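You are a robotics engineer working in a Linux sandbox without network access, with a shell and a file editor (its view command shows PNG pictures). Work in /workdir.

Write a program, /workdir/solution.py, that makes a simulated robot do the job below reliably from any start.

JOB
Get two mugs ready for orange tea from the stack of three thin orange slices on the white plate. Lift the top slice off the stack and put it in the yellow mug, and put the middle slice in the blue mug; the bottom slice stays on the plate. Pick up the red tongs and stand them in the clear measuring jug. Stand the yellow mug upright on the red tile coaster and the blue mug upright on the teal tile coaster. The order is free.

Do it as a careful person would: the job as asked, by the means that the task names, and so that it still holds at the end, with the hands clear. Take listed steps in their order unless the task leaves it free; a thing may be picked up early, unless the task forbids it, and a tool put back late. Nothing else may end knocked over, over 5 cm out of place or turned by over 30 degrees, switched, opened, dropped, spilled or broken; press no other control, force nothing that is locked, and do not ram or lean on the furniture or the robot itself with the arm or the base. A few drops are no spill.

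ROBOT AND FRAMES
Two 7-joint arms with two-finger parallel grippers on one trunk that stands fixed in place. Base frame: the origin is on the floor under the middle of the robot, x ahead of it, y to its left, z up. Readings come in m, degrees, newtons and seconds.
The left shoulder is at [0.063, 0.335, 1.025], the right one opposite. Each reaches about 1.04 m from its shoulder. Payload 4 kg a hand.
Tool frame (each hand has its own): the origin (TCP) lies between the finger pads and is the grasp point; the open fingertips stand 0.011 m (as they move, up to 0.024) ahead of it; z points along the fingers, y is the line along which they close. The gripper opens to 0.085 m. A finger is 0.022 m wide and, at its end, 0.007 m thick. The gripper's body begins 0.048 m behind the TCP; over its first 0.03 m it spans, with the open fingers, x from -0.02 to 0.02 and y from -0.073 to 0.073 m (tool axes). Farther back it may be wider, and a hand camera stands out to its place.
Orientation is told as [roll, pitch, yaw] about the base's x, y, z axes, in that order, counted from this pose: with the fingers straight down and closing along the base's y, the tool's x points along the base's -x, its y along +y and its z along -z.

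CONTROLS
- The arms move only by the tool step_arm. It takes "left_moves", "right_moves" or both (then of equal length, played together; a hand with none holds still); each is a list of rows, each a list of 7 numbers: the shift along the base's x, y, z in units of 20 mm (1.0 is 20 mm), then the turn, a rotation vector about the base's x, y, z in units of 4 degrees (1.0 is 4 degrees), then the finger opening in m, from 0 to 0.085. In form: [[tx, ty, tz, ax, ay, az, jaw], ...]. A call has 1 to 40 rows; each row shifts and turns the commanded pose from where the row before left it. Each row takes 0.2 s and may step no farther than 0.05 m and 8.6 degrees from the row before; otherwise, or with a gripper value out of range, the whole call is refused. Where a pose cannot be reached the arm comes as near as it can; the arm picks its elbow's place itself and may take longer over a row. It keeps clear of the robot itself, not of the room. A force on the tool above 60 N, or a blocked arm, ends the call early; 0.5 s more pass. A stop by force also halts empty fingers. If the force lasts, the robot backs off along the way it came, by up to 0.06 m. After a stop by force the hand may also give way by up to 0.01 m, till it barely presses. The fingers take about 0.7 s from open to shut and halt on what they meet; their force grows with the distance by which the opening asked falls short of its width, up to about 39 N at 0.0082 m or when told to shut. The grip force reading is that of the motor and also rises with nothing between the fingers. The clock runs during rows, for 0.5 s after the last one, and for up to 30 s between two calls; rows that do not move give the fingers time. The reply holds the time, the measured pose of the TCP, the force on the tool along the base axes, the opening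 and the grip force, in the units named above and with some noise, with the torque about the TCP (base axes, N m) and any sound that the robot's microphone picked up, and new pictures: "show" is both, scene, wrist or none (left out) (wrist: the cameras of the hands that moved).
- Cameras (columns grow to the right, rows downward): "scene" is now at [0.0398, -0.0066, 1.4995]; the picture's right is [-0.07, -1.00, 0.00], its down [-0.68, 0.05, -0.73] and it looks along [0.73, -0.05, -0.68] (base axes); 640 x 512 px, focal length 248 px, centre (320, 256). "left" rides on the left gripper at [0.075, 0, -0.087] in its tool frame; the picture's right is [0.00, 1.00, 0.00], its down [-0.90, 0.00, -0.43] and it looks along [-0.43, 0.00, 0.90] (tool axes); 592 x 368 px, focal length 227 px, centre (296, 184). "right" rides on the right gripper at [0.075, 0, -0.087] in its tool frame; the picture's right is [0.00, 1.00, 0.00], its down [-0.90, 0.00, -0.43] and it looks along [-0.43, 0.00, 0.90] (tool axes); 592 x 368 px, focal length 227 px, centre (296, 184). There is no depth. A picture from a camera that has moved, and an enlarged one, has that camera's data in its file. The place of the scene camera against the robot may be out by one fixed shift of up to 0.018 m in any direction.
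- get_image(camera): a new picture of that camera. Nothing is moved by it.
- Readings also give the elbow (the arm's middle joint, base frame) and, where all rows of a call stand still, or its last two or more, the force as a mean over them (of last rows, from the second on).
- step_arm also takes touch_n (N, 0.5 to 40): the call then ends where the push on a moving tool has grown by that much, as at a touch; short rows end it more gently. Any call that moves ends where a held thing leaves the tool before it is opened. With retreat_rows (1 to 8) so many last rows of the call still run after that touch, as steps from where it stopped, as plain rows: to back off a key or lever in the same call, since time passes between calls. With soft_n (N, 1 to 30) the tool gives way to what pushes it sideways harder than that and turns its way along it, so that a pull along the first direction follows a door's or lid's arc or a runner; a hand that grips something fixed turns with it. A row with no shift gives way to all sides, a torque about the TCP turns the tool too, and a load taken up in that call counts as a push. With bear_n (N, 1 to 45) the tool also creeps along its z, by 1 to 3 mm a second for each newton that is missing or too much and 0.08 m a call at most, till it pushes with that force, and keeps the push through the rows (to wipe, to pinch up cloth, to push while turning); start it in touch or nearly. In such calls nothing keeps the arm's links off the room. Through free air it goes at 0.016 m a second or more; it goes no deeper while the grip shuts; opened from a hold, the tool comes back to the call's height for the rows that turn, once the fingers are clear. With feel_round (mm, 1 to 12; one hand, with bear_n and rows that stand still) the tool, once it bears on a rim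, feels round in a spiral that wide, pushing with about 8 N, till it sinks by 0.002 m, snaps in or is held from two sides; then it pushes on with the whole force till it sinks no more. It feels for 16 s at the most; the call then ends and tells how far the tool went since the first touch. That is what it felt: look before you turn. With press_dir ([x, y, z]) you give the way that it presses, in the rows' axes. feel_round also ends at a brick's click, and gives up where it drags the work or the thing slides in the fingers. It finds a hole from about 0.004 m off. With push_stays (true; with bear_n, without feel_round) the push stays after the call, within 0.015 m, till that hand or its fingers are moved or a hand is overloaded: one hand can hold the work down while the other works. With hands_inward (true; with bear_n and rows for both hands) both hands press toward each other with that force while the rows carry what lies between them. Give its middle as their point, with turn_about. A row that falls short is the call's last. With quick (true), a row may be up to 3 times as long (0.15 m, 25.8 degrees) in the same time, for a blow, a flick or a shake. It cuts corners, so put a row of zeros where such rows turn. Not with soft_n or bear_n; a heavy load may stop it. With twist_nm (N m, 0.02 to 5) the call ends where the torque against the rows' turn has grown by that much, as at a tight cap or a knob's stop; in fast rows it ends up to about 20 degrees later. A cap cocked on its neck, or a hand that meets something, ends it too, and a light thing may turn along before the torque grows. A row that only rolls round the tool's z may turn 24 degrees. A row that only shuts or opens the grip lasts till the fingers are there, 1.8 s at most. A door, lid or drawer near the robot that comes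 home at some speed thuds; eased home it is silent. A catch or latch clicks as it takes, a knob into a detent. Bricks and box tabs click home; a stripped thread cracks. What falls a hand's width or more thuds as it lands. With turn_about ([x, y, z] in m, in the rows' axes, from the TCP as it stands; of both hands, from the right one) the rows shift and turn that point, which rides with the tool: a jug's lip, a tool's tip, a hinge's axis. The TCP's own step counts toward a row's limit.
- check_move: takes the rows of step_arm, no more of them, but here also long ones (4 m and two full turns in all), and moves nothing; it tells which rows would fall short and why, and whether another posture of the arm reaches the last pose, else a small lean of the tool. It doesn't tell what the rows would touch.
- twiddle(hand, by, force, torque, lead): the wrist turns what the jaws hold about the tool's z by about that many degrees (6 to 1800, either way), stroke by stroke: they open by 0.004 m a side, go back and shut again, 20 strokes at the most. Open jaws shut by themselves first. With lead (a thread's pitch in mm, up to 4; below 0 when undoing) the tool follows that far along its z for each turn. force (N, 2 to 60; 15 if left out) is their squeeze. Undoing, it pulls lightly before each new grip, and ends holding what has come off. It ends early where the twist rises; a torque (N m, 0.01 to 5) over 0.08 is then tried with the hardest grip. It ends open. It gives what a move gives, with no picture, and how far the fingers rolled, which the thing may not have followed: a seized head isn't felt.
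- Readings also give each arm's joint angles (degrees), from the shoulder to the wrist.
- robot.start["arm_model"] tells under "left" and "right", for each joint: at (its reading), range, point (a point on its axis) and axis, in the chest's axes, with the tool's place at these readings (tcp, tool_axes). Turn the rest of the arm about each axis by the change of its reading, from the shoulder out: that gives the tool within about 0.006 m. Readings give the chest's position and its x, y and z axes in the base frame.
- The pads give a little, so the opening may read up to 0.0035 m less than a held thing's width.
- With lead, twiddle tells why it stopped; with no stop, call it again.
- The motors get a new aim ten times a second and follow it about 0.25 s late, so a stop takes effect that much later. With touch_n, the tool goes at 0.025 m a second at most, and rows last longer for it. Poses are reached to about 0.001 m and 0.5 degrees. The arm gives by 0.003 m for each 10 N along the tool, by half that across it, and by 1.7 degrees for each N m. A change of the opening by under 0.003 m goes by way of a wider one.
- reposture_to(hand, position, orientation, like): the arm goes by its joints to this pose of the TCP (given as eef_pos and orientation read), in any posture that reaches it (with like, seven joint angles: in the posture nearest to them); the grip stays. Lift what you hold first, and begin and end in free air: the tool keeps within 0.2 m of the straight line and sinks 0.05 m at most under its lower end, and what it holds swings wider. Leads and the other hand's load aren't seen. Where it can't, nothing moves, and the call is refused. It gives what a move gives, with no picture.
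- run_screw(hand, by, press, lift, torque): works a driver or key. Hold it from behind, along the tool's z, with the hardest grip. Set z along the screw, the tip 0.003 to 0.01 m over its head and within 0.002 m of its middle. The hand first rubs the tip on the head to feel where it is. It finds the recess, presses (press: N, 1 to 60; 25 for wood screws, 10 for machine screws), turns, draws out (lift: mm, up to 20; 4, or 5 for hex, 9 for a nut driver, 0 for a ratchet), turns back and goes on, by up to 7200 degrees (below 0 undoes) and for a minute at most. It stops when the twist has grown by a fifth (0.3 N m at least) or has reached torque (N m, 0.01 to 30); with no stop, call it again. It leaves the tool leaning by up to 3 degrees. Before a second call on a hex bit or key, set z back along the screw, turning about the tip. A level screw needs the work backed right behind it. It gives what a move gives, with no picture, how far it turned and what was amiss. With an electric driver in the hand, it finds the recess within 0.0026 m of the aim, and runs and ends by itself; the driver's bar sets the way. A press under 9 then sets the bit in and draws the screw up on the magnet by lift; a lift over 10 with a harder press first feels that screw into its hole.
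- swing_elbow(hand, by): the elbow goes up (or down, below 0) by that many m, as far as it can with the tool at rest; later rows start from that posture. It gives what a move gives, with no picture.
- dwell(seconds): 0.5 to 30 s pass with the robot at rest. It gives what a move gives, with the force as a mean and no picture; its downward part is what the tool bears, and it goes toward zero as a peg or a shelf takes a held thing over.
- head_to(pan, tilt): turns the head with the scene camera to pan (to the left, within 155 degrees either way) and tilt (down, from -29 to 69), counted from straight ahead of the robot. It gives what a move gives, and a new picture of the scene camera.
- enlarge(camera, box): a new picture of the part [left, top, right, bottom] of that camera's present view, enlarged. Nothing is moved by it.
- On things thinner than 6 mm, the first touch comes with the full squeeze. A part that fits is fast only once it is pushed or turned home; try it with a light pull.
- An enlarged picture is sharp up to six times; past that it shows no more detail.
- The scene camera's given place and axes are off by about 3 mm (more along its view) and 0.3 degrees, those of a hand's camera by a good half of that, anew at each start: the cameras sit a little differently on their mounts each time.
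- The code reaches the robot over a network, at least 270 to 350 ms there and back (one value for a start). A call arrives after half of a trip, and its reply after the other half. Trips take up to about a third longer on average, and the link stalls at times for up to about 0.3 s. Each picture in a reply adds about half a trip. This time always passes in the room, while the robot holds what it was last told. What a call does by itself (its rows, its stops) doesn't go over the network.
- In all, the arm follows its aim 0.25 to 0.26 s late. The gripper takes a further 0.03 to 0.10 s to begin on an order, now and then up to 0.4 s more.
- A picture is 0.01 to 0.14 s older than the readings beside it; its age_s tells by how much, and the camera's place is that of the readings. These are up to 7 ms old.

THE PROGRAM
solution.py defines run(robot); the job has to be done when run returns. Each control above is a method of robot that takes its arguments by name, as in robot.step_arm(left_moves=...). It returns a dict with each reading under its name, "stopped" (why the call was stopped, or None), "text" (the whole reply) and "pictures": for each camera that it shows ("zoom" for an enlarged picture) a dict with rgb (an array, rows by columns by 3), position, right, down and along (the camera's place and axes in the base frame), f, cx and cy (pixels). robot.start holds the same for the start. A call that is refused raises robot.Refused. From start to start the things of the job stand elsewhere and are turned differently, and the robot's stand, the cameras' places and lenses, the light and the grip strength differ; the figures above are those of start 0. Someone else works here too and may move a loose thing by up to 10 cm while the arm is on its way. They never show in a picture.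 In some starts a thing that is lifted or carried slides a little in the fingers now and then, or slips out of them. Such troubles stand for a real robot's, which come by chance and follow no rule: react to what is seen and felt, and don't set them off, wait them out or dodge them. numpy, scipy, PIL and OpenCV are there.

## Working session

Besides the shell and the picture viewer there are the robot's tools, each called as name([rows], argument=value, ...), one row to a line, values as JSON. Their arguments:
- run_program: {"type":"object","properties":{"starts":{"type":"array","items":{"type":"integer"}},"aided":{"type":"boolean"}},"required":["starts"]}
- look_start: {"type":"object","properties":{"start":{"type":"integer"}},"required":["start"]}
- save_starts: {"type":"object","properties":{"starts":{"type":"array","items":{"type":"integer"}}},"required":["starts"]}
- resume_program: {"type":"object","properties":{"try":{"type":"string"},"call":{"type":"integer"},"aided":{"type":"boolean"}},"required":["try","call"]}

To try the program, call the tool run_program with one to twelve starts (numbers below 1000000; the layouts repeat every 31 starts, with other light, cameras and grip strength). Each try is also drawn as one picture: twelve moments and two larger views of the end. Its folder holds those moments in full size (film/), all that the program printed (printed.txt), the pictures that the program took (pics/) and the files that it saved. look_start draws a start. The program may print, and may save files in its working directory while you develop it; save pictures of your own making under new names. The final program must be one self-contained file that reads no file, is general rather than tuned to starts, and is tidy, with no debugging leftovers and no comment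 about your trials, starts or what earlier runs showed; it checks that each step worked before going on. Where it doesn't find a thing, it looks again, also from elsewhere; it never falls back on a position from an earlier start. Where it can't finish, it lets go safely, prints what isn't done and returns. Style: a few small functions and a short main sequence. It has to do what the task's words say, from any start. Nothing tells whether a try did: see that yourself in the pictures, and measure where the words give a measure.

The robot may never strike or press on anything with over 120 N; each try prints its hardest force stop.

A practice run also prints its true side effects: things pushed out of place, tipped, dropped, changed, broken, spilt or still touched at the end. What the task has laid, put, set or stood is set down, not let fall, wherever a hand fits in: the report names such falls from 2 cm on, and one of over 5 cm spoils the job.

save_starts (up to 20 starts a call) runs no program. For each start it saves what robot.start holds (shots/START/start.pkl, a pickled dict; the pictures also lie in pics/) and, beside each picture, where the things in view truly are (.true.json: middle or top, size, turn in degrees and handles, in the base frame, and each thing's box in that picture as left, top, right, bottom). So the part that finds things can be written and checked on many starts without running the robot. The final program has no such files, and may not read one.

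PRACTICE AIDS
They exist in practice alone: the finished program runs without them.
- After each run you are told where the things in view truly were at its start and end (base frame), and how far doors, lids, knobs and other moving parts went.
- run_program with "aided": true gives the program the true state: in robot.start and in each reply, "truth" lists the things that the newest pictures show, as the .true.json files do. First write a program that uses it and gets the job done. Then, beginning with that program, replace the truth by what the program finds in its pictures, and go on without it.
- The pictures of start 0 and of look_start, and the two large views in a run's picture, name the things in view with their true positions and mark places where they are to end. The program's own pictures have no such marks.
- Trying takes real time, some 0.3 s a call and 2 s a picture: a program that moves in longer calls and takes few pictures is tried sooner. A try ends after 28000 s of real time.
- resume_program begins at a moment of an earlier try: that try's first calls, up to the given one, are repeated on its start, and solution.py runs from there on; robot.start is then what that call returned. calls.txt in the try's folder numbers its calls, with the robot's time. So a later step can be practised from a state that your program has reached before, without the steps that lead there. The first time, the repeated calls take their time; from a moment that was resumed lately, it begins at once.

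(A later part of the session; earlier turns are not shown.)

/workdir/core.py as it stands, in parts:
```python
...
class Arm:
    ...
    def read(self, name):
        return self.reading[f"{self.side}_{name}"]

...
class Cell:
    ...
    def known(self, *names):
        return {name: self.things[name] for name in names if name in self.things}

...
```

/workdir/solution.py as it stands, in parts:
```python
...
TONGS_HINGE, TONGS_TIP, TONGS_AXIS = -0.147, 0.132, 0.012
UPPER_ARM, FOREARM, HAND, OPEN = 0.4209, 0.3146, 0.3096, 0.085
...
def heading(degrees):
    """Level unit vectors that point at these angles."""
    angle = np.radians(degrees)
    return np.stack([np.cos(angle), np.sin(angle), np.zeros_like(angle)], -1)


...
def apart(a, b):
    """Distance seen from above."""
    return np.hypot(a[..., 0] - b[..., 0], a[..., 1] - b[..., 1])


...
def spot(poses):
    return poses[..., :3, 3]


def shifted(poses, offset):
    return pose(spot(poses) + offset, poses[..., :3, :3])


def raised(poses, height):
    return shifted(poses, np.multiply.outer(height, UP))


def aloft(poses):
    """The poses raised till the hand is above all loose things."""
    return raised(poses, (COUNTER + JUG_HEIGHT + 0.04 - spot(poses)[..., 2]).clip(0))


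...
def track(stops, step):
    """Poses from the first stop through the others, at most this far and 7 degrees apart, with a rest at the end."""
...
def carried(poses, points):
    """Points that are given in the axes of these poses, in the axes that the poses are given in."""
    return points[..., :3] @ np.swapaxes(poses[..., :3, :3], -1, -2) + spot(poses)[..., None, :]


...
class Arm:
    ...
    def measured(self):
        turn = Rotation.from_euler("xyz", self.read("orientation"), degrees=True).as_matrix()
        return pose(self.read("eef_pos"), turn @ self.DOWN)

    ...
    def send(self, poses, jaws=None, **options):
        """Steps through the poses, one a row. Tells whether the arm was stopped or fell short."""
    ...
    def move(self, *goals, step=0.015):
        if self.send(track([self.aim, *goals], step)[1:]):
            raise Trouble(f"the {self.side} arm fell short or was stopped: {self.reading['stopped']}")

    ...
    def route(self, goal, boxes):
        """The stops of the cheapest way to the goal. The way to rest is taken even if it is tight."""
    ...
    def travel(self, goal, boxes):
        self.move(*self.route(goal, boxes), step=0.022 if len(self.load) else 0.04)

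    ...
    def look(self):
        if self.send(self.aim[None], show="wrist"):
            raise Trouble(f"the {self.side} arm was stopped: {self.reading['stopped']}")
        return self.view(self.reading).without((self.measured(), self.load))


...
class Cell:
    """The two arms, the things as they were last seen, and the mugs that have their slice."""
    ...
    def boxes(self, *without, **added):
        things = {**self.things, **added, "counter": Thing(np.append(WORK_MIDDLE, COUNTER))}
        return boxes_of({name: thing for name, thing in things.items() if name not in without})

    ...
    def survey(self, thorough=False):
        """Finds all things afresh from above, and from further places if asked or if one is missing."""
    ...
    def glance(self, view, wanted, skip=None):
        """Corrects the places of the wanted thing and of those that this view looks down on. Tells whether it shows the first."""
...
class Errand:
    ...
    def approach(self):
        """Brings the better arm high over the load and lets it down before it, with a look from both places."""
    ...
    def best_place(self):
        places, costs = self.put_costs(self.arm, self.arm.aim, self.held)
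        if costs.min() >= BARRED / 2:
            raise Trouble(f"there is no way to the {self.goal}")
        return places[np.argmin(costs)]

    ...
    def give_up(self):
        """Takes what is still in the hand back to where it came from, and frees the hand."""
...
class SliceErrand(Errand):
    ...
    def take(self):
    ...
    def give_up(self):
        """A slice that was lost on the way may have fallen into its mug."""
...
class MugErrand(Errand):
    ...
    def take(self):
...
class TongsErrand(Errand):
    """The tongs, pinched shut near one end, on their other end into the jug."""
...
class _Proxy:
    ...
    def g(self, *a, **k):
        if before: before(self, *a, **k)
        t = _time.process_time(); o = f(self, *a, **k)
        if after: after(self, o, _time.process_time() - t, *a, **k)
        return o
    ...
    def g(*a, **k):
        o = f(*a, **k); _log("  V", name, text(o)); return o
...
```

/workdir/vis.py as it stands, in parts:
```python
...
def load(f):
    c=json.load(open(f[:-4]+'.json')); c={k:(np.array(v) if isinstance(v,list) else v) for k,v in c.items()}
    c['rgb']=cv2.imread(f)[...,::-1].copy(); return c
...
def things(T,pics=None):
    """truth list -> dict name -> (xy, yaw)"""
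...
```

```bash
cd /workdir && cat src/p1_vision.py; cat src/dev.py; ls runs/030_start67 runs/030_start67/pics | tail -30
```

```text
# ---------------------------------------------------------------- pictures

class View:
    """A picture with its colour maps. `free` is 1 where nothing known hides the counter and what is on it."""

    def __init__(self, picture, shift=0.0, cast=None):
        self.eye, self.focal = np.array(picture["position"]) + shift, picture["f"]
        self.centre = np.array([picture["cx"], picture["cy"]]) - 0.5
        lens = np.c_[np.eye(3, 2) * self.focal, np.append(self.centre, 1)]
        self.matrix = lens @ np.array([picture[axis] for axis in ("right", "down", "along")])
        self.log = np.log(cv2.GaussianBlur(picture["rgb"].astype(np.float32), (0, 0), 0.6) + 8)
        self.light = self.log.mean(2)
        self.free = np.ones_like(self.light)
        chroma = self.log[..., :2] - self.log[..., 1:]
        self.cast = self.counter_value(chroma) if cast is None else cast
        a, b = np.moveaxis(chroma - self.cast, 2, 0)
        warm, orange = ramp(b - a, 0.05, 0.2) * ramp(b, 0.1, 0.25), ramp(a - 0.1 * b, 0.065, 0.135)
        self.colour = {"red": ramp(a - 0.4 * b, 0.17, 0.38), "teal": ramp(b - a, 0.12, 0.3) * ramp(-a, 0.2, 0.35),
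                       "blue": ramp(-a - b, 0.4, 0.65) * ramp(a - b, -0.2, -0.1),
                       "yellow": warm * (1 - orange), "orange": warm * orange, "warm": warm, "ruddy": a + b}

    def counter_value(self, image):
        """The image's usual value on the bare counter; colours are taken against the counter's hue."""
        patch = (0, WORK_MIDDLE, WORK_HALF - (0.1, 0.3), 0.01)
        brown = self.overhead(self.log[..., 0] - self.log[..., 2], *patch) > 0.15
        return np.median(self.overhead(image, *patch)[brown], 0)

    def pixels(self, points):
        ray = (points - self.eye) @ self.matrix.T
        return ray[..., :2] / np.maximum(ray[..., 2:], 1e-3)

    def sample(self, image, points):
        """The image's values where these points of the room appear, 0 outside of it."""
        u, v = np.moveaxis(self.pixels(points), -1, 0)
        return map_coordinates(image, [v, u], order=1)

    def overhead(self, image, height, middle, half, step, border=cv2.BORDER_CONSTANT):
        """The image laid onto a level plane: rows run along x, columns along y."""
        corner = np.append(middle[:2] - half, COUNTER + height)
        warp = self.matrix @ np.column_stack([(0, step, 0), (step, 0, 0), corner - self.eye])
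        rows, columns = np.rint(2 * np.broadcast_to(half, 2) / step).astype(int) + 1
        return cv2.warpPerspective(image, warp, (columns, rows), borderMode=border,
                                   flags=cv2.INTER_LINEAR | cv2.WARP_INVERSE_MAP)

    def masked(self, outlines):
        view = copy(self)
        view.free = self.free.copy()
        for outline in outlines:
            cv2.fillPoly(view.free, [np.rint(outline).astype(np.int32)], 0.0)
        return view

    def past_fingers(self, jaw):
        """This view of a hand camera with its own fingers left out."""
        finger = np.array([(-0.4, 1.2), (-0.4, 0.56), (-0.02, 0.56), (-0.02, 0.06), (0.13, 0.06), (0.33, 0.3),
                           (0.62, 0.38), (1.7, 1.2)]) + (4 * jaw, 0)
        return self.masked(finger * (side, 1) * self.focal + self.centre for side in (1, -1))

    def without(self, *bodies):
        """This view with what these bodies hide left out. A body is a pose and its balls."""
        spokes = 1.4 * np.vstack([np.eye(3), -np.eye(3)])
        clouds = [carried(frame, balls)[:, None] + balls[:, 3, None, None] * spokes for frame, balls in bodies if len(balls)]
        return self.masked(cv2.convexHull(np.float32(self.pixels(cloud.reshape(-1, 3)).clip(-2000, 2000))) for cloud in clouds)

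    def beside_mugs(self, feet):
        return self.without(*[(pose(foot, np.eye(3)), MUG_WALL) for foot in feet])

    def sharpened(self):
        """This view with only its thin lines and edges left, and not its patches of light."""
        view = copy(self)
        view.log = self.log - cv2.GaussianBlur(self.log, (0, 0), 1.2)
        return view

    def tint(self, colour):
        return self.colour[colour] * self.free

    def along_edges(self, lines):
        """How well each straight row of points runs along an edge of the picture, from -1 (across) to 1."""
        cosine, sine = edge_angles(self.log, 1, self.free, 0.04)
        du, dv = np.moveaxis(self.pixels(lines[..., -1:, :]) - self.pixels(lines[..., :1, :]), -1, 0)
        twice = 2 * np.arctan2(du, dv)
        return -(self.sample(cosine, lines) * np.cos(twice) + self.sample(sine, lines) * np.sin(twice)).mean(-1)


def edge_angles(image, gain, free, faint):
    """Cosine and sine of twice the angle across the image's edges, from down to right; small where they are faint."""
    down, right = (cv2.Sobel(image, -1, *order, scale=gain / 8) for order in ((0, 1), (1, 0)))
    dd, rr, dr = (cv2.transform(square, np.ones((1, 3))) for square in (down * down, right * right, down * right))
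    scale = free / (dd + rr + faint ** 2)
    return (dd - rr) * scale, 2 * dr * scale


@dataclass
class Search:
    """A grid of places on the counter; its methods rate all of them at once."""
    middle: np.ndarray
    half: np.ndarray
    step: float
    reach: float = 0.075  # how far round a place its rating looks

    def __post_init__(self):
        self.pad = int(self.reach / self.step)

    def flat(self, view, image, height, border=cv2.BORDER_CONSTANT):
        return view.overhead(image, height, self.middle, self.half + self.pad * self.step, self.step, border)

    def cells(self, reach):
        n = int(reach / self.step) + 1
        return np.mgrid[-n:n + 1, -n:n + 1] * self.step

    def within(self, distance, limit):
        return ramp(limit - distance, -self.step, self.step)

    def band(self, inner, outer):
        """A ring-shaped weight that sums to 1."""
        radius = np.hypot(*self.cells(outer))
        weight = self.within(radius, outer) - self.within(radius, inner)
        return weight / weight.sum()

    def correlate(self, image, kernel):
        full = cv2.filter2D(np.float32(image), cv2.CV_32F, kernel, borderType=cv2.BORDER_CONSTANT)
        return full[self.pad:-self.pad, self.pad:-self.pad]

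    def share(self, view, colour, height, inner, outer):
        """How much of a ring at this height has the colour."""
        return self.correlate(self.flat(view, view.tint(colour), height), self.band(inner, outer))

    def verdict(self, views, colour, height):
        """A map of this height: 1 where the views show the colour, -1 where they show another, 0 where it is hidden."""
        seen = sum(self.flat(view, view.free, height) for view in views)
        return (2 * sum(self.flat(view, view.tint(colour), height) for view in views) - seen) / seen.clip(1)

    def circle(self, view, height, inner, outer, faint):
        """How much of a ring at this height lies on edges that run along it."""
        pixel = np.linalg.norm(view.eye - np.append(self.middle[:2], COUNTER + height)) / view.focal
        flat = self.flat(view, cv2.GaussianBlur(view.log, (0, 0), 0.4 * self.step / pixel), height, cv2.BORDER_REPLICATE)
        cosine, sine = edge_angles(flat, max(pixel / self.step, 1), self.flat(view, view.free, height), faint)
        weight, (x, y) = self.band(inner, outer), self.cells(outer)
        twice = 2 * np.arctan2(y, x)
        return (self.correlate(cosine, weight * np.cos(twice)) + self.correlate(sine, weight * np.sin(twice))).clip(0)

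    def off(self, boxes, distance):
        """True at the places that are at least this far from all the boxes."""
        x, y = (m + np.arange(np.rint(2 * h / self.step) + 1) * self.step - h
                for m, h in zip(self.middle, np.broadcast_to(self.half, 2)))
        return (gaps(np.stack(np.broadcast_arrays(x[:, None], y, COUNTER), -1), boxes) >= distance).all(-1)

    def best(self, rating, turn=0.0):
        cell = np.unravel_index(np.argmax(rating), rating.shape)
        place = self.middle[:2] - self.half + np.array(cell) * self.step
        return Thing(np.append(place, COUNTER), turn, float(rating[cell]))

    def best_turned(self, image, kernel, turns):
        """The best place and turn for a kernel that is given as a function of the turn."""
        return max((self.best(self.correlate(image, kernel(turn)), turn) for turn in turns), key=lambda t: t.match)

    def turned(self, reach, turn):
        """The cells of a kernel in the axes of a turned thing."""
        (x, y), (c, s, _) = self.cells(reach), heading(turn)
        return c * x + s * y, c * y - s * x


def search_area(near, within, step):
    return Search(WORK_MIDDLE, WORK_HALF, step) if near is None else Search(near, within, step)


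def locate(rate, near, within):
    """The best place for a rating, anywhere or near a point: first coarsely, then finely."""
    coarse = search_area(near, within, 0.0025 if near is None else 0.002)
    fine = Search(coarse.best(rate(coarse)).at, 0.004, 0.0005)
    return fine.best(rate(fine))


def camera_shift(views, tools):
    """How far a hand camera sits from its given place (tool axes), told by the lit sides of the open pads."""
    y0, y1, z0, z1 = 0.0435, 0.0495, -0.0259, 0.0086
    edges = [(y, z, dy, 0) for y, dy in ((y0, 1), (y1, -1)) for z in np.linspace(z0, z1, 12)[1:-1]]
    edges += [(y, z, 0, dz) for z, dz in ((z0, 1), (z1, -1)) for y in np.linspace(y0, y1, 7)[1:-1]]
    points = np.array([(0.011, side * y, z) for y, z, _, _ in edges for side in (1, -1)])
    inward = np.array([(0, side * dy, dz) for _, _, dy, dz in edges for side in (1, -1)]) * 0.0008
    shift = np.zeros(3)
    for step, count in ((0.001, 7), (0.00025, 5)):
        shifts = shift + step * np.array(list(product(range(-count, count + 1), repeat=3)))
        contrast = 0
        for view, tool in zip(views, tools):
            inside, outside = (view.sample(view.light, (points + s - shifts[:, None]) @ tool[:3, :3].T + tool[:3, 3])
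                               for s in (inward, -inward))
            contrast += np.tanh(2 * (inside - outside)).mean(1)
        shift = shifts[np.argmax(contrast)]
    return shift


# ---------------------------------------------------------------- finding the things

def find_mug(views, colour, near, within, foot=0.0):
    """An upright mug: a round rim above a wall of its colour. Its turn is the handle's direction."""
    def rate(search):
        def in_view(view):
            rim = search.circle(view, foot + MUG_HEIGHT, 0.0362, 0.0402, 0.12)
            wall = np.max([search.share(view, colour, foot + h, 0.036, 0.040) for h in (0.05, 0.089)], 0)
            inside = search.share(view, colour, foot + MUG_HEIGHT, 0.026, 0.033)
            return rim * ramp(wall - 0.7 * inside, 0.02, 0.25)
        return np.max([in_view(view) for view in views], 0)

    mug = locate(rate, near, within)
    mug.at = mug.at + foot * UP
    turns = np.arange(-180, 180, 4.0)
    handle = np.array([(0.050, 0.078), (0.060, 0.078), (0.069, 0.073), (0.073, 0.064),
                       (0.073, 0.052), (0.070, 0.040), (0.062, 0.032), (0.052, 0.028)])
    points = mug.at + heading(turns)[:, None] * handle[:, :1] + handle[:, 1:] * UP
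    votes = sum(view.sample((view.colour[colour] - 0.12) * view.beside_mugs([mug.at]).free, points).sum(1) for view in views)
    mug.turn = turns[np.argmax(votes + np.roll(votes, 1) + np.roll(votes, -1))]
    return mug


def find_coaster(views, colour, near, within):
    """A square of this colour round a white ring. Its match is that of the part that is not hidden."""
    def fit(search, turns):
        def tile(turn):
            x, y = search.turned(1.42 * TILE_HALF, turn)
            weight = search.within(np.maximum(abs(x), abs(y)), TILE_HALF) - search.within(np.hypot(x, y), 0.027)
            return weight / weight.sum()

        verdict = search.verdict(views, colour, TILE_HEIGHT)
        best = search.best_turned(verdict, tile, turns)
        return replace(best, match=best.match / max(search.correlate(verdict != 0, tile(best.turn)).max(), 0.25))

    rough = fit(search_area(near, within, 0.003), np.arange(0, 90, 7.5))
    return fit(Search(rough.at, 0.006, 0.001), rough.turn + np.arange(-6, 7, 2))


def find_jug(views, taken, near, within):
    """The clear jug: its faint rim above the ring of its base. Its turn is the handle's direction."""
    def rate(search):
        both = sum(search.circle(view, JUG_HEIGHT, JUG_RADIUS - 0.002, JUG_RADIUS + 0.002, 0.015)
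                   * search.circle(view, 0.004, 0.039, 0.049, 0.015) for view in sharp)
        return np.sqrt(both) * search.off(taken, 0.035)

    sharp = [view.sharpened() for view in views]
    jug = locate(rate, near, within)
    handle = [((0.064, 0.010, 0.126), (0.086, 0.010, 0.126), 2), ((0.091, 0.008, 0.115), (0.089, 0.008, 0.03), 1)]
    spout = [((-0.052, 0.028, 0.145), (-0.069, 0.007, 0.145), 1), ((-0.058, 0.004, 0.145), (-0.055, 0.02, 0.145), -0.5)]
    turns = np.arange(-180, 180, 3.0)
    frames = pose(jug.at, turned(UP, turns))
    lines = np.array([carried(frames, np.linspace(start, end, 12) * (1, side, 1))
                      for start, end, _ in handle + spout for side in (1, -1)])
    votes = np.repeat([weight for *_, weight in handle + spout], 2) @ sum(view.along_edges(lines) for view in views)
    jug.turn = turns[np.argmax(votes + np.roll(votes, 1) + np.roll(votes, -1))]
    return jug


def find_tongs(views, near, within):
    """The tongs lying open: two thin red arms that meet. Their turn points from the hinge to the tips."""
    along = np.r_[np.arange(-0.112, 0.033, 0.004), np.arange(0.038, 0.078, 0.008), np.arange(0.08, 0.13, 0.004)]
    red = np.where((along < 0.034) | (along > 0.079), 1.0, -0.5)
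    marks = [(s, side * (tongs_half_gap(s) + out), weight * share) for s, weight in zip(along, red)
             for side in (1, -1) for out, share in ((0, 1), (0.017, -0.8 * (weight > 0)))]
    marks += [(s, 0, 2.0) for s in (-0.14, -0.133, -0.126)] + [(s, 0, -1.5) for s in np.arange(0.03, 0.13, 0.008)]
    marks = np.array(marks)
    weights, height = marks[:, 2] / marks[:, 2].clip(0).sum(), TONGS_AXIS
    search = search_area(near, within, 0.004)
    soft = [cv2.GaussianBlur(view.tint("red"), (0, 0), 1.0) for view in views]

    def outline(turn):
        return marks[:, :1] * heading(turn) + marks[:, 1:2] * heading(turn + 90)

    def kernel(turn):
        cells = np.zeros((81, 81), np.float32)
        np.add.at(cells, tuple((40 + np.rint(outline(turn)[:, :2] / search.step).astype(int)).T), weights)
        return cells

    def misfit(change):
        points = rough.at + (change[0], change[1], height) + outline(rough.turn + 500 * change[2])
        return -np.max([view.sample(image, points) for view, image in zip(views, soft)], 0) @ weights

    redness = np.max([search.flat(view, image, height) for view, image in zip(views, soft)], 0)
    rough = search.best_turned(cv2.GaussianBlur(redness, (0, 0), 0.7), kernel, np.arange(-180, 180, 3.0))
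    fit = minimize(misfit, np.zeros(3), method="Nelder-Mead",
                   options={"initial_simplex": 0.003 * np.eye(4, 3), "xatol": 1e-4, "fatol": 1e-3})
    return Thing(rough.at + (fit.x[0], fit.x[1], 0), rough.turn + 500 * fit.x[2], -fit.fun)


def find_slices(views, colour, bottom, top, taken, near, within):
    """The outline of a slice or stack between these heights. Its place is the middle of its face."""
    def rate(search):
        verdict = search.verdict(views, colour, (bottom + top) / 2)
        around = search.correlate(verdict.clip(0), search.band(SLICE_RADIUS, SLICE_RADIUS + 0.01))
        return (search.correlate(verdict, search.band(-1, SLICE_RADIUS)) - around) * search.off(taken, 0.06)

    found = locate(rate, near, within)
    return replace(found, at=found.at + top * UP)


def find_plate(views, near, within):
    search = replace(search_area(near, within, 0.003), reach=PLATE_RADIUS + 0.01)
    return search.best(np.max([search.circle(view, PLATE_HEIGHT, PLATE_RADIUS - 0.003, PLATE_RADIUS + 0.001, 0.2)
                               for view in views], 0))


def find_tray(views):
    """The tray of bottles, by its dark right wall on the lighter counter. Its place is the middle of that wall."""
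    search = Search(WORK_MIDDLE + (0, 0.3), np.array([0.1, 0.4]), 0.004, TRAY_LENGTH / 2 + 0.04)
    dark = [ramp(view.counter_value(view.light) - view.light, 0.45, 0.9) for view in views]
    darkness = sum(search.flat(view, (2 * image - 1) * view.free, 0) for view, image in zip(views, dark)).clip(-1, 1)
    x, y = search.cells(TRAY_LENGTH / 2 + 0.03)
    wall = (abs(x) < TRAY_LENGTH / 2) & (y >= 0) & (y < 0.04)
    beside = (y > -0.03) & (y < 0.04) & ~wall
    return search.best(search.correlate(darkness, (wall / wall.sum() - beside / beside.sum()) / 2))


def find_stood_tongs(views, jug):
    """The tongs standing in the jug on either end: two red arms that rise from its floor and lean on its rim."""
    along = np.r_[np.arange(-0.13, 0.033, 0.008), np.arange(0.085, 0.13, 0.008)]
    arms = np.array([(s, side * tongs_half_gap(s), 0) for s in along for side in (1, -1)])
    soft = [cv2.GaussianBlur(view.tint("red"), (0, 0), 1.5) for view in views]

    def redness(end, x, y, toward, lean, spin):
        frames = pose(jug.at + np.stack([x, y, JUG_FLOOR + 0 * x], -1),
                      turned(heading(toward + 90), lean) @ turned(UP, spin) @ turned(LEFT, 90 * end))
        points = carried(frames, arms - (TONGS_TIP if end > 0 else TONGS_HINGE) * AHEAD)
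        seen = sum(view.sample(view.free, points) for view in views)
        return (sum(view.sample(image, points) for view, image in zip(views, soft)) / np.maximum(seen, 1)).mean(-1)

    feet = np.arange(-0.036, 0.04, 0.012)
    ways = cases(feet, feet, range(0, 360, 10), range(12, 36, 4), range(0, 180, 30))
    ways = ways[:, apart(ways[:2].T + np.tan(np.radians(ways[3, :, None])) * 0.138 * heading(ways[2])[:, :2], 0 * UP) < 0.06]
    return replace(jug, match=max(redness(end, *ways).max() for end in (1, -1)))


def disc(middle, radius):
    """Points that fill a level circle."""
    x, y = cases(*[np.linspace(-radius, radius, 41)] * 2)
    return (middle + np.c_[x, y, 0 * x])[np.hypot(x, y) <= radius]


def warm_share(views, face):
    """How much of a slice's face at this place has its colour, as far as the views show it."""
    points = disc(face, SLICE_RADIUS - 0.003)
    warm, seen = np.sum([(view.sample(view.tint("warm"), points), view.sample(view.free, points)) for view in views], (0, 2))
    return warm / max(seen, len(points) / 2)


def rim_match(view, mug):
    """How plainly the view shows this mug's rim at its place."""
    return Search(mug.at, 0.008, 0.001).circle(view, mug.at[2] - COUNTER + MUG_HEIGHT, 0.0362, 0.0402, 0.12).max()


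def ruddiness(view, mug):
    """How warm the colour on this mug's floor is, seen from above."""
    return np.median(view.sample(view.colour["ruddy"], disc(mug.at + 0.014 * UP, 0.022)))




# ================================================================ development wrapper (not part of the final program)
import time as _time, traceback as _tb, json as _json
CLOCK_CAP = 900
def _log(*a):
    open("log.txt", "a").write(" ".join(str(x) for x in a) + "\n")
def _r(v, k=1000): return "[" + " ".join("%.0f" % (k * x) if k == 1 else "%.1f" % (k * x) for x in np.ravel(v)) + "]"
class _Cap(Exception): pass
class _Proxy:
    def __init__(s, robot):
        s.r = robot; s.start = robot.start; s.Refused = robot.Refused; s.aided = "truth" in robot.start; s.known = []; s.n = 0; s.clock = 0; s.truth(robot.start)
    def truth(s, o, side=None):
        for t in o.get("truth", []):
            if not any(n in t["name"] for n in ("mug", "slice", "coaster", "jug", "tongs", "plate")) or "rattan" in t["name"] or "drawer" in t["name"]: continue
            same = [k for k in s.known if k["name"] == t["name"]]
            d = [np.linalg.norm(np.subtract(k["centre"], t["centre"])) + abs(k.get("tilt", 0) - t.get("tilt", 0)) / 1000 for k in same]
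            if not d or min(d) > 0.0019:
                extra = ""
                if side:
                    M = pose(o[side + "_eef_pos"], Rotation.from_euler("xyz", o[side + "_orientation"], degrees=True).as_matrix() @ np.diag([-1., 1, -1]))
                    c = (np.linalg.inv(M) @ np.append(t["centre"], 1))[:3]
                    extra = "tool " + _r(c) if np.linalg.norm(c) < .2 else "dist %.2f" % np.linalg.norm(c)
                _log("      T", t["name"], t["centre"], "yaw", t.get("yaw"), "tilt", t.get("tilt"), t.get("foot_top_z"), extra)
                cap = {"orange slice": 3, "mug": 2, "tile coaster": 2}.get(t["name"], 1)
                now = [u["centre"] for u in o["truth"] if u["name"] == t["name"]]
                if len(same) >= cap:
                    gone = [k for k in same if not any(np.linalg.norm(np.subtract(k["centre"], c)) < .0019 for c in now)] or same
                    s.known.remove(min(gone, key=lambda k: np.linalg.norm(np.subtract(k["centre"], t["centre"]))))
                s.known.append(t)
    def step_arm(s, **kw):
        if s.clock > CLOCK_CAP: raise _Cap()
        side = "left" if "left_moves" in kw else "right"; rows = np.array(kw[side + "_moves"]); s.n += 1
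        arm = [a for a in _ARMS if a.side == side][0]
        o = s.r.step_arm(**kw); s.clock = o["clock"]
        notes = [l for l in o["text"].split("\n") if "out of reach" in l or "sound" in l or "heard" in l]
        if "left_moves" in kw and "right_moves" in kw:
            _log(s.n, "t%.0f" % o["clock"], "both", len(rows), o["left_eef_pos"], o["right_eef_pos"], "J", _r(o["left_joint angles"], 1), _r(o["right_joint angles"], 1), (o["stopped"] or "")[:110], *notes)
        else:
            _log(s.n, "t%.0f" % o["clock"], side[0], len(rows), "touch" if "touch_n" in kw else "look" if "show" in kw else "", np.round(o[side + "_eef_pos"], 3), "err", _r(o[side + "_eef_pos"] - spot(arm.aim)), "jaw %.3f w %.4f g %.0f" % (rows[-1, -1], o[side + "_width"], o[side + "_gripper_force"]), "F", _r(o[side + "_force"], 1), "J", _r(o[side + "_joint angles"], 1), (o["stopped"] or "")[:110], *notes)
        s.truth(o, side); return o
    def __getattr__(s, name):
        def call(**kw):
            s.n += 1
            try: o = getattr(s.r, name)(**kw)
            except s.Refused as e:
                _log(s.n, name, kw.get("hand"), "REFUSED stopped", str(e)[:160]); raise
            h = kw.get("hand")
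            _log(s.n, "t%.0f" % o.get("clock", 0), name, h, *(("J", _r(o[h + "_joint angles"], 1), o[h + "_eef_pos"]) if h else ()), o.get("stopped") or ""); s.truth(o); return o
        return call
_ARMS = []
def _wrap(cls, name, after=None, before=None):
    f = getattr(cls, name)
    def g(self, *a, **k):
        if before: before(self, *a, **k)
        t = _time.process_time(); o = f(self, *a, **k)
        if after: after(self, o, _time.process_time() - t, *a, **k)
        return o
    setattr(cls, name, g)
def _desc(p):
    z = p[:3, 2]; return "%s az%.0f t%.0f xaz%.0f" % (np.round(spot(p), 3), bearing(z), np.degrees(np.arccos(np.clip(-z[2], -1, 1))), bearing(p[:3, 0]))
_wrap(Arm, "__init__", lambda s, o, t, *a: _ARMS.append(s))
_wrap(Cell, "find", lambda s, o, t, name, views, near=None, within=0: _log("    F", name, np.round(o.at, 4), "%.0f m%.2f" % (o.turn, o.match), "" if near is None else "d" + _r(o.at - near), "%.1fs" % t) if o.match > .1 or len(views) > 2 else None)
_wrap(Errand, "plan", lambda s, o, t, arm, keep=None: _log("  PLAN", arm.side, "%.2f" % o[0], _desc(o[1]), "%.1fs" % t))
_wrap(Errand, "best_place", lambda s, o, t: _log("  PLACE", _desc(o), "%.1fs" % t))
_wrap(Errand, "carry_out", lambda s, o, t: _log("END", o), lambda s: _log("ERRAND", s.words))
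_wrap(Cell, "survey", None, lambda s, *a, **k: _log("SURVEY", k))
_wrap(Trouble, "__init__", None, lambda s, *a: _log("TROUBLE", *a))
_wrap(SliceErrand, "feel_top", lambda s, o, t, *a: _log("  TOP %.4f" % o, np.round(a[0][:2], 4)))
def _logged(name, text):
    f = globals()[name]
    def g(*a, **k):
        o = f(*a, **k); _log("  V", name, text(o)); return o
    globals()[name] = g
_logged("find_stood_tongs", lambda o: "%.2f" % o.match)
_logged("rim_match", lambda o: "%.2f" % o)
_logged("ruddiness", lambda o: "%.2f" % o)
_run = run
def run(robot):
    open("log.txt", "w")
    try: _run(_Proxy(robot))
    except BaseException as e:
        if not isinstance(e, Exception): raise
        _log(_tb.format_exc()); print(_tb.format_exc()[-600:] if not isinstance(e, _Cap) else "cap")
150_right.json
150_right.png
155_left.json
155_left.png
158_left.json
158_left.png
166_left.json
166_left.png
168_zoom.json
168_zoom.png
181_left.json
181_left.png
181_right.json
181_right.png
182_left.json
182_left.png
182_right.json
182_right.png
183_left.json
183_left.png
183_right.json
183_right.png
187_left.json
187_left.png
187_right.json
187_right.png
188_left.json
188_left.png
188_right.json
188_right.png
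```

```bash
cd /workdir && grep -n "tongs" runs/030_start67/log.txt | head -30; python3 - <<'E'
from PIL import Image
d='runs/030_start67/pics/'
ims=[Image.open(d+n).convert('RGB') for n in ('155_left.png','158_left.png','166_left.png','168_zoom.png')]
W=Image.new('RGB',(1184,736))
for i,im in enumerate(ims):
    im=im.resize((592,368)) if i==3 else im
    W.paste(im,((i%2)*592,(i//2)*368))
W.save('/tmp/a.png')
E
```

```text
5:      T tongs [0.749, 0.283, 0.89] yaw -159.0 tilt 0 [0.875, 0.905] 
27:    F tongs [0.7432 0.2978 0.875 ] -159 m0.95  1.2s
89:    F tongs [0.7432 0.2974 0.875 ] -159 m0.95 d[-0.0 -0.4 0.0] 0.2s
153:    F tongs [0.7429 0.2974 0.875 ] -159 m0.95 d[-0.3 0.0 0.0] 0.3s
164:    F tongs [0.75   0.2995 0.875 ] -159 m0.82 d[7.2 2.1 0.0] 0.1s
170:    F tongs [0.7481 0.2984 0.875 ] -159 m0.79 d[-1.9 -1.1 0.0] 0.1s
213:    F tongs [0.7433 0.2981 0.875 ] -159 m0.95 d[-4.8 -0.3 0.0] 0.2s
272:    F tongs [0.7449 0.2974 0.875 ] -159 m0.95 d[1.5 -0.7 0.0] 0.2s
273:ERRAND the tongs in the jug
282:    F tongs [0.7449 0.2976 0.875 ] -158 m0.92 d[0.0 0.2 0.0] 0.1s
286:    F tongs [0.7465 0.2978 0.875 ] -159 m0.90 d[1.6 0.2 0.0] 0.1s
289:      T tongs [0.791, 0.314, 0.89] yaw -151.0 tilt 0 [0.875, 0.905] tool [52.3 1.9 81.1]
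292:      T tongs [0.79, 0.322, 0.89] yaw -161.0 tilt 1 [0.874, 0.906] tool [69.2 -6.3 49.2]
294:      T tongs [0.792, 0.319, 0.89] yaw -165.0 tilt 0 [0.875, 0.905] tool [69.9 -2.9 49.5]
296:      T tongs [0.792, 0.318, 0.93] yaw -166.0 tilt 0 [0.914, 0.946] tool [69.8 -2.5 49.4]
299:      T tongs [0.461, 0.203, 1.153] yaw -102.0 tilt 74 [1.018, 1.288] tool [70.1 -1.2 49.9]
308:      T tongs [0.473, 0.324, 1.154] yaw -104.0 tilt 74 [1.019, 1.289] tool [69.7 -1.3 49.9]
313:      T tongs [0.473, 0.322, 1.017] yaw -100.0 tilt 74 [0.882, 1.152] tool [69.8 -2.2 50.1]
316:      T tongs [0.472, 0.324, 1.153] yaw -100.0 tilt 74 [1.018, 1.288] tool [70.2 -1.7 50.2]
317:TROUBLE the tongs do not come down on the jug's floor
319:      T tongs [0.792, 0.318, 0.929] yaw -167.0 tilt 1 [0.911, 0.947] tool [69.5 -1.4 50.6]
321:      T tongs [0.794, 0.318, 0.89] yaw -166.0 tilt 0 [0.875, 0.905] tool [70.2 -1.5 50.1]
323:      T tongs [0.795, 0.301, 0.89] yaw -159.0 tilt 0 [0.875, 0.905] tool [65.4 14.6 48.2]
350:    F tongs [0.7899 0.3156 0.875 ] -159 m0.95 d[43.4 17.9 0.0] 0.3s
351:    F tongs [0.7899 0.3156 0.875 ] -159 m0.95 d[43.5 17.9 0.0] 0.4s
```

View /tmp/a.png

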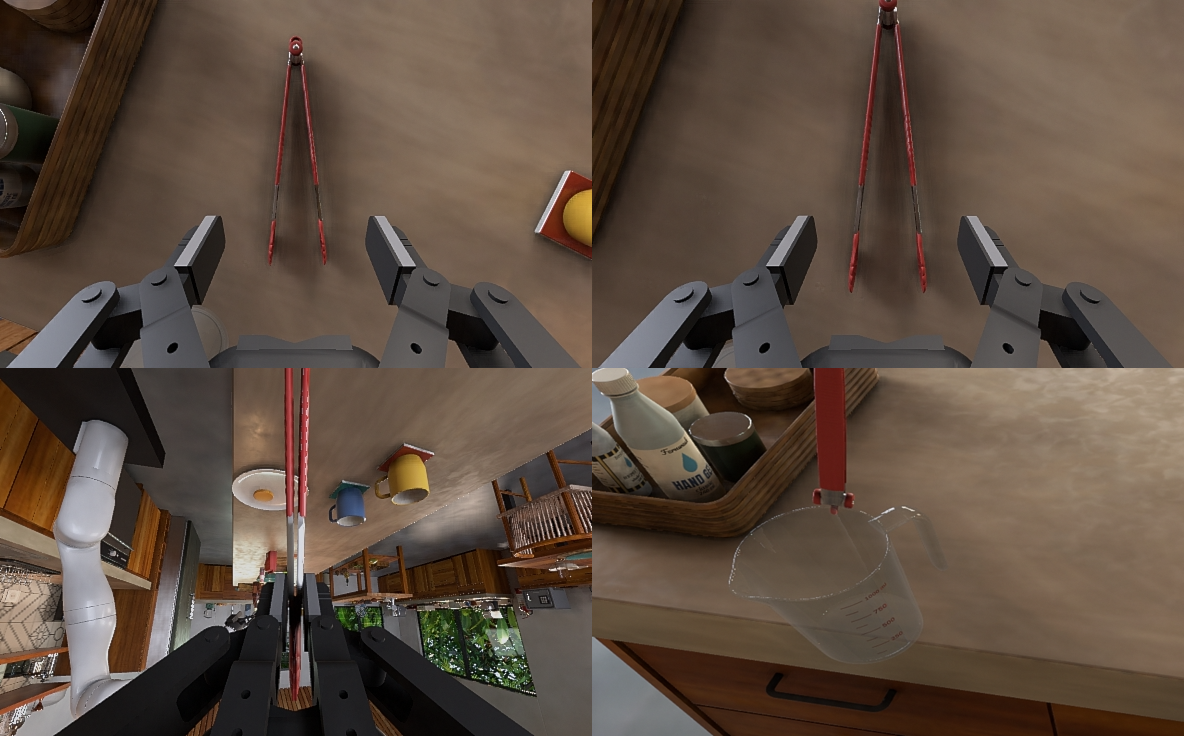

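```bash
cd /workdir && cat lg.py | head -40; for r in 030_start66 030_start70 030_start75; do echo == $r; grep -n -B7 "TROUBLE" runs/$r/log.txt | cut -c1-150 | sed 's/J \[[^]]*\]//'; done
```

```text
import sys,re
def show(path, lo=0, hi=10**9, brief=False, full=False):
    insurvey=False; n=0
    for l in open(path):
        l=l.rstrip()
        m=re.match(r'(\d+) ',l)
        if m: n=int(m.group(1))
        if l.startswith('SURVEY'): insurvey=True
        if l.startswith('ERRAND'): insurvey=False
        if not lo<=n<=hi: continue
        if not full:
            if insurvey and not (l.startswith('      T') or l.startswith('TROUBLE') or 'stopped' in l or 'reach' in l or re.search(r'F (stray).* m0\.[1-9]',l) or 'V find' in l): continue
            if l.startswith('    F') and not insurvey:
                d=re.search(r'd\[(\S+) (\S+)',l)
                if brief and d and abs(float(d.group(1)))+abs(float(d.group(2)))<8: continue
            if brief and m and not ('stopped' in l or 'reach' in l or 'sound' in l): continue
        l=re.sub(r'stopped in row (\d+) \(\w+ hand\): the force on the tool changed.*',r'TOUCH r\1',l)
        l=re.sub(r'; the commanded pose.*','',l)
        if not ('stopped' in l or 'reach' in l or full): l=re.sub(r' J \[.*?\]','',l)
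        print(re.sub(r' +',' ',l)[:220])
a=sys.argv[1:]; b='-b' in a; f='-f' in a; a=[x for x in a if x not in('-b','-f')]
show('runs/%s/log.txt'%a[0], *map(int,a[1:]), brief=b, full=f)
== 030_start66
49-19 t62 r 2  [ 0.698 -0.46   0.917] err [-0.8 -1.0 -0.7] jaw 0.066 w 0.0660 g 0 F [-0 -1 -0]  
50-20 t64 r 2  [ 0.698 -0.46   0.917] err [-0.8 -1.0 -0.6] jaw 0.056 w 0.0572 g 3 F [0 -0 0]  
51-21 t66 r 5  [ 0.7   -0.46   0.942] err [1.2 -1.1 -0.2] jaw 0.056 w 0.0572 g 3 F [-0 0 -0]  
52-      T orange slice [0.7, -0.46, 0.925] yaw 90.0 tilt 0 [0.921, 0.929] tool [0.3 0.5 17.3]
53-  PLACE [ 0.589 -0.032  0.991] az0 t0 xaz30 0.0s
54-22 t68 r 27  [ 0.588 -0.465  0.946] err [105.2 -405.0 -64.5] jaw 0.056 w 0.0560 g 0 F [0 0 1]  stopped in row 8 (right ha
55-      T orange slice [0.587, -0.479, 0.879] yaw 93.0 tilt 0 [0.875, 0.883] tool [-7.7 12.0 67.3]
56:TROUBLE the right arm fell short or was stopped: stopped in row 8 (right hand): the held thing left the tool; the commanded pose is now the measure
--
290-133 t392 r 2  [ 0.586 -0.075  0.991] err [-1.4 -1.4 0.0] jaw 0.085 w 0.0852 g 0 F [1 -0 0]  
291-134 t394 r 6 touch [ 0.589 -0.058  0.977] err [-0.6 -0.1 -0.1] jaw 0.085 w 0.0852 g 0 F [0 0 0]  
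292-135 t397 r 9 touch [ 0.591 -0.032  0.949] err [-0.7 -0.5 -0.2] jaw 0.085 w 0.0852 g 0 F [-1 -0 1]  
293-136 t399 r 2  [ 0.592 -0.032  0.949] err [-0.6 -0.7 0.2] jaw 0.000 w 0.0805 g 29 F [-0 0 1]  
294-137 t402 r 6  [ 0.592 -0.033  0.99 ] err [-0.6 -1.2 1.2] jaw 0.000 w 0.0000 g 23 F [-1 0 1]  stopped in row 6 (right han
295-      T orange slice [0.588, -0.041, 0.885] yaw 102.0 tilt 0 [0.881, 0.889] tool [-80.4 -3.0 68.3]
296-      T mug [0.592, -0.024, 0.92] yaw 74.0 tilt 0 [0.875, 0.965] tool [-43.4 -0.6 55.7]
297:TROUBLE the right arm fell short or was stopped: stopped in row 6 (right hand): the held thing left the tool; the commanded pose is now the measur
== 030_start70
237-102 t310 l 10 touch [ 0.499 -0.121  0.944] err [2.1 0.7 -1.4] jaw 0.085 w 0.0849 g 0 F [0 -1 0]  
238-103 t312 l 2  [ 0.499 -0.121  0.945] err [1.9 0.7 -0.9] jaw 0.000 w 0.0789 g 42 F [0 0 0]  
239-      T orange slice [0.499, -0.121, 0.885] yaw 91.0 tilt 0 [0.881, 0.889] tool [-34.1 -0.1 49.1]
240-      T mug [0.492, -0.137, 0.92] yaw -114.0 tilt 0 [0.875, 0.965] tool [-1.6 8.6 29.2]
241-104 t314 l 6  [ 0.5   -0.121  0.985] err [2.4 0.3 -0.4] jaw 0.000 w 0.0686 g 1 F [1 1 0]  
242-      T orange slice [0.498, -0.115, 0.887] yaw 85.0 tilt 3 [0.88, 0.893] tool [-61.7 1.0 76.7]
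243-      T mug [0.488, -0.132, 0.921] yaw -121.0 tilt 3 [0.872, 0.969] tool [-29.2 12.7 58.1]
244:TROUBLE the blue mug is not in the hand
== 030_start75
55-      T orange slice [0.483, -0.011, 1.009] yaw 90.0 tilt 0 [1.005, 1.014] tool [-0.7 0.2 17.3]
56-23 t73 r 1 look [ 0.484 -0.011  1.026] err [-0.9 -0.1 1.0] jaw 0.056 w 0.0568 g 2 F [-0 0 0]  
57-    F yellow mug [0.4825 0.094  0.875 ] -124 m0.58 d[0.5 -0.5 0.0] 0.1s
58-    F teal coaster [ 0.566 -0.094  0.875] -2 m0.87 d[-1.0 2.0 0.0] 0.0s
59-  PLACE [0.482 0.094 0.991] az0 t0 xaz45 0.0s
60-24 t76 r 9  [0.502 0.083 1.012] err [19.1 -11.1 1.7] jaw 0.056 w 0.0555 g 0 F [-1 2 0]  stopped in row 9 (right hand): the
61-      T orange slice [0.508, 0.079, 0.969] yaw 91.0 tilt 0 [0.965, 0.973] tool [1.9 7.5 43.5]
62:TROUBLE the right arm fell short or was stopped: stopped in row 9 (right hand): the held thing left the tool; the commanded pose is now the measure
--
362-    F tongs [0.6557 0.2451 0.875 ] -70 m0.84 d[-0.4 1.0 0.0] 0.1s
363-  PLAN left 2.88 [0.64  0.287 0.906] az-70 t15 xaz-70 0.4s
364-159 t466 l 5  [0.641 0.287 0.941] err [1.1 0.1 0.6] jaw 0.064 w 0.0642 g 0 F [0 -0 -1]  
365-      T tongs [0.73, 0.268, 0.89] yaw -93.0 tilt 0 [0.875, 0.905] tool [34.3 -76.3 62.4]
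366-160 t468 l 9 touch [0.64  0.287 0.904] err [1.6 -0.1 -0.7] jaw 0.064 w 0.0642 g 0 F [0 -0 0]  
367-161 t471 l 5  [0.64  0.287 0.904] err [1.5 -0.1 -0.7] jaw 0.014 w 0.0146 g 0 F [-0 -0 -1]  
368-162 t473 l 2  [0.64  0.287 0.904] err [1.5 -0.1 -0.7] jaw 0.000 w 0.0001 g 28 F [0 0 0]  
369:TROUBLE the tongs are not between the fingers
```

```bash
cd /workdir && cat > mv.py <<'E'
import glob,re,numpy as np
for f in sorted(glob.glob('runs/0*/log.txt')):
    L=open(f).read().split('\n'); known={}; calls=[]; err=''
    for l in L:
        m=re.match(r'(\d+) t(\d+) ([lr]) (\d+) (\w*) \[([^\]]*)\].* g (\d+)',l)
        if m: calls.append((int(m[1]),m[5],np.array(m[6].split(),float),int(m[7])))
        if l.startswith('ERRAND'): err=l[7:]
        m=re.match(r'\s+T ([a-z ]+) \[([^\]]*)\] yaw (\S+) tilt (\S+)',l)
        if m:
            n=m[1]; c=np.array(m[2].split(','),float); ks=known.setdefault(n,[])
            cap={"orange slice":3,"mug":2,"tile coaster":2}.get(n,1)
            if len(ks)>=cap:
                i=int(np.argmin([np.linalg.norm(k-c) for k in ks])); old=ks[i]; d=np.linalg.norm((old-c)[:2]); ks[i]=c
                if n!='orange slice' and .025<d<.12 and abs(old[2]-c[2])<.003 and calls and (calls[-1][3]==0 or n in('measuring jug','tile coaster','plate') or 'slice' in err) :
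                    ds=[np.linalg.norm(k[2]-old) for k in calls[-4:]]
                    print(f[5:-8],n,'%.3f'%d,'|',err,'|',[(k[0],k[1],round(x,2)) for k,x in zip(calls[-4:],map(float,ds))])
            else: ks.append(c)
E
python3 mv.py
```

```text
007_start2 measuring jug 0.060 | the tongs in the jug | [(128, '', 0.67), (129, '', 0.67), (130, '', 1.02), (131, '', 0.19)]
008_start0 measuring jug 0.030 | the tongs in the jug | [(99, '', 0.59), (109, '', 0.11), (111, 'look', 0.11), (112, '', 0.09)]
008_start14 mug 0.060 | the blue mug on the teal coaster | [(24, '', 0.32), (25, 'look', 0.32), (26, '', 0.67), (36, '', 0.11)]
008_start6 tongs 0.071 | the tongs in the jug | [(94, '', 1.0), (104, '', 0.14), (106, 'look', 0.14), (107, '', 0.08)]
008_start8 measuring jug 0.058 | the blue mug on the teal coaster | [(71, '', 0.42), (72, '', 0.42), (73, '', 0.85), (83, '', 0.27)]
009_start15 measuring jug 0.057 | the yellow mug on the red coaster | [(83, '', 0.54), (84, '', 0.55), (85, '', 0.52), (93, '', 0.28)]
010_start44 tongs 0.086 | the tongs in the jug | [(119, 'look', 0.19), (120, 'touch', 0.12), (121, 'look', 0.12), (122, '', 0.07)]
018_start9 measuring jug 0.067 | a slice in the yellow mug | [(61, '', 0.19), (62, 'look', 0.19), (63, '', 0.19), (64, '', 0.5)]
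030_start67 tongs 0.052 | the tongs in the jug | [(122, 'look', 0.18), (123, 'touch', 0.12), (124, 'look', 0.12), (125, '', 0.06)]
030_start67 measuring jug 0.057 | the tongs in the jug | [(129, '', 0.24), (130, '', 0.32), (131, 'look', 0.32), (132, '', 0.29)]
030_start70 mug 0.036 | the blue mug on the teal coaster | [(102, 'touch', 0.03), (103, '', 0.03), (104, '', 0.07), (105, '', 0.06)]
030_start75 tongs 0.064 | the tongs in the jug | [(156, 'look', 0.18), (157, 'touch', 0.12), (158, 'look', 0.12), (159, '', 0.07)]
```

```bash
cd /workdir && cat mk.sh rs.sh; cat > tongs_h.py <<'E'

import pickle as _pk
def _run(robot):
    cell = Cell(robot); cell.survey(); data = []
    rng = np.random.default_rng(int(abs(robot.start["left_eef_pos"][0]) * 1e4))
    base = TongsErrand.grasps
    for k in range(4):
        e = TongsErrand(cell, "tongs", "jug", "tongs")
        noise = rng.uniform(0, 4.0 * (k > 0), 4 * 7 * 5 * 2 * 5)
        if k: noise = noise * .2 + 3.0 * (np.arange(len(noise)) // 350 != rng.integers(4)) + 2.0 * ((np.arange(len(noise)) // 5) % 2 != k % 2)
        e.grasps = lambda e=e, noise=noise: (lambda g: replace(g, costs=g.costs + noise))(base(e))
        try:
            e.approach(); arm = e.arm
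            fr = e.grasp @ e.held; t = cell.things["tongs"]
            end = TONGS_TIP if fr[:3, 0] @ heading(t.turn) > 0 else TONGS_HINGE
            off = [0, 0.04, -0.03, 0.025][(k + int(robot.start["left_eef_pos"][1] * 1e4)) % 4]
            e.grasp = shifted(e.grasp, -off * fr[:3, 0])
            e.take()
            def keep(tag):
                arm.send(arm.aim[None], show="wrist"); r = arm.reading
                data.append(dict(tag=tag, off=off, end=end, held=e.held, tool=arm.measured(), pic=r["pictures"][arm.side], cam=arm.camera, cast=arm.cast,
                                 truth=[x for x in r.get("truth", []) if "tongs" in x["name"]], w=arm.read("width")))
                _pk.dump(data, open("hold.pkl", "wb"))
            keep("down")
            arm.load = np.c_[carried(e.held, e.body), e.body[:, 3]]
            arm.move(raised(arm.aim, e.lift), step=0.008); keep("lift")
            if off <= 0:
                place = e.best_place()
                way = track([arm.aim, *arm.route(raised(place, e.entry), cell.boxes(e.load))], 0.022)
                far = np.flatnonzero(apart(spot(way), spot(place)) > e.sight)
                if len(far): arm.move(*way[:far[-1] + 1], step=0.023)
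                keep("way")
        except Trouble: pass
        with suppress(Trouble): e.give_up()
        e.arm.jaw, e.arm.load = OPEN, e.arm.load[:0]
        with suppress(Trouble):
            e.arm.move(aloft(e.arm.aim)); cell.glance(e.arm.look(), "tongs"); e.arm.travel(e.arm.rest, cell.boxes())
E
./mk.sh dev; cat tongs_h.py >> solution.py; python3 -c "import solution"
```

```text
#!/bin/sh
cat src/p0_head.py src/p1_vision.py src/p2_arm.py src/p3_job.py > core.py
if [ "$1" = dev ]; then cat core.py src/dev.py > solution.py; elif [ "$1" = final ]; then cp core.py solution.py; fi
#!/bin/sh
# usage: rs.sh "filled list" "python extra"   -> solution.py for resume_program
./mk.sh dev
cat >> solution.py <<F

_wrap(Cell, "__init__", lambda s, o, t, *a: s.filled.update([$1]))
$2
_run2 = run
def run(robot):
    robot.start.setdefault("pictures", {}).update(robot.get_image(camera="scene")["pictures"])
    _run2(robot)
F
```

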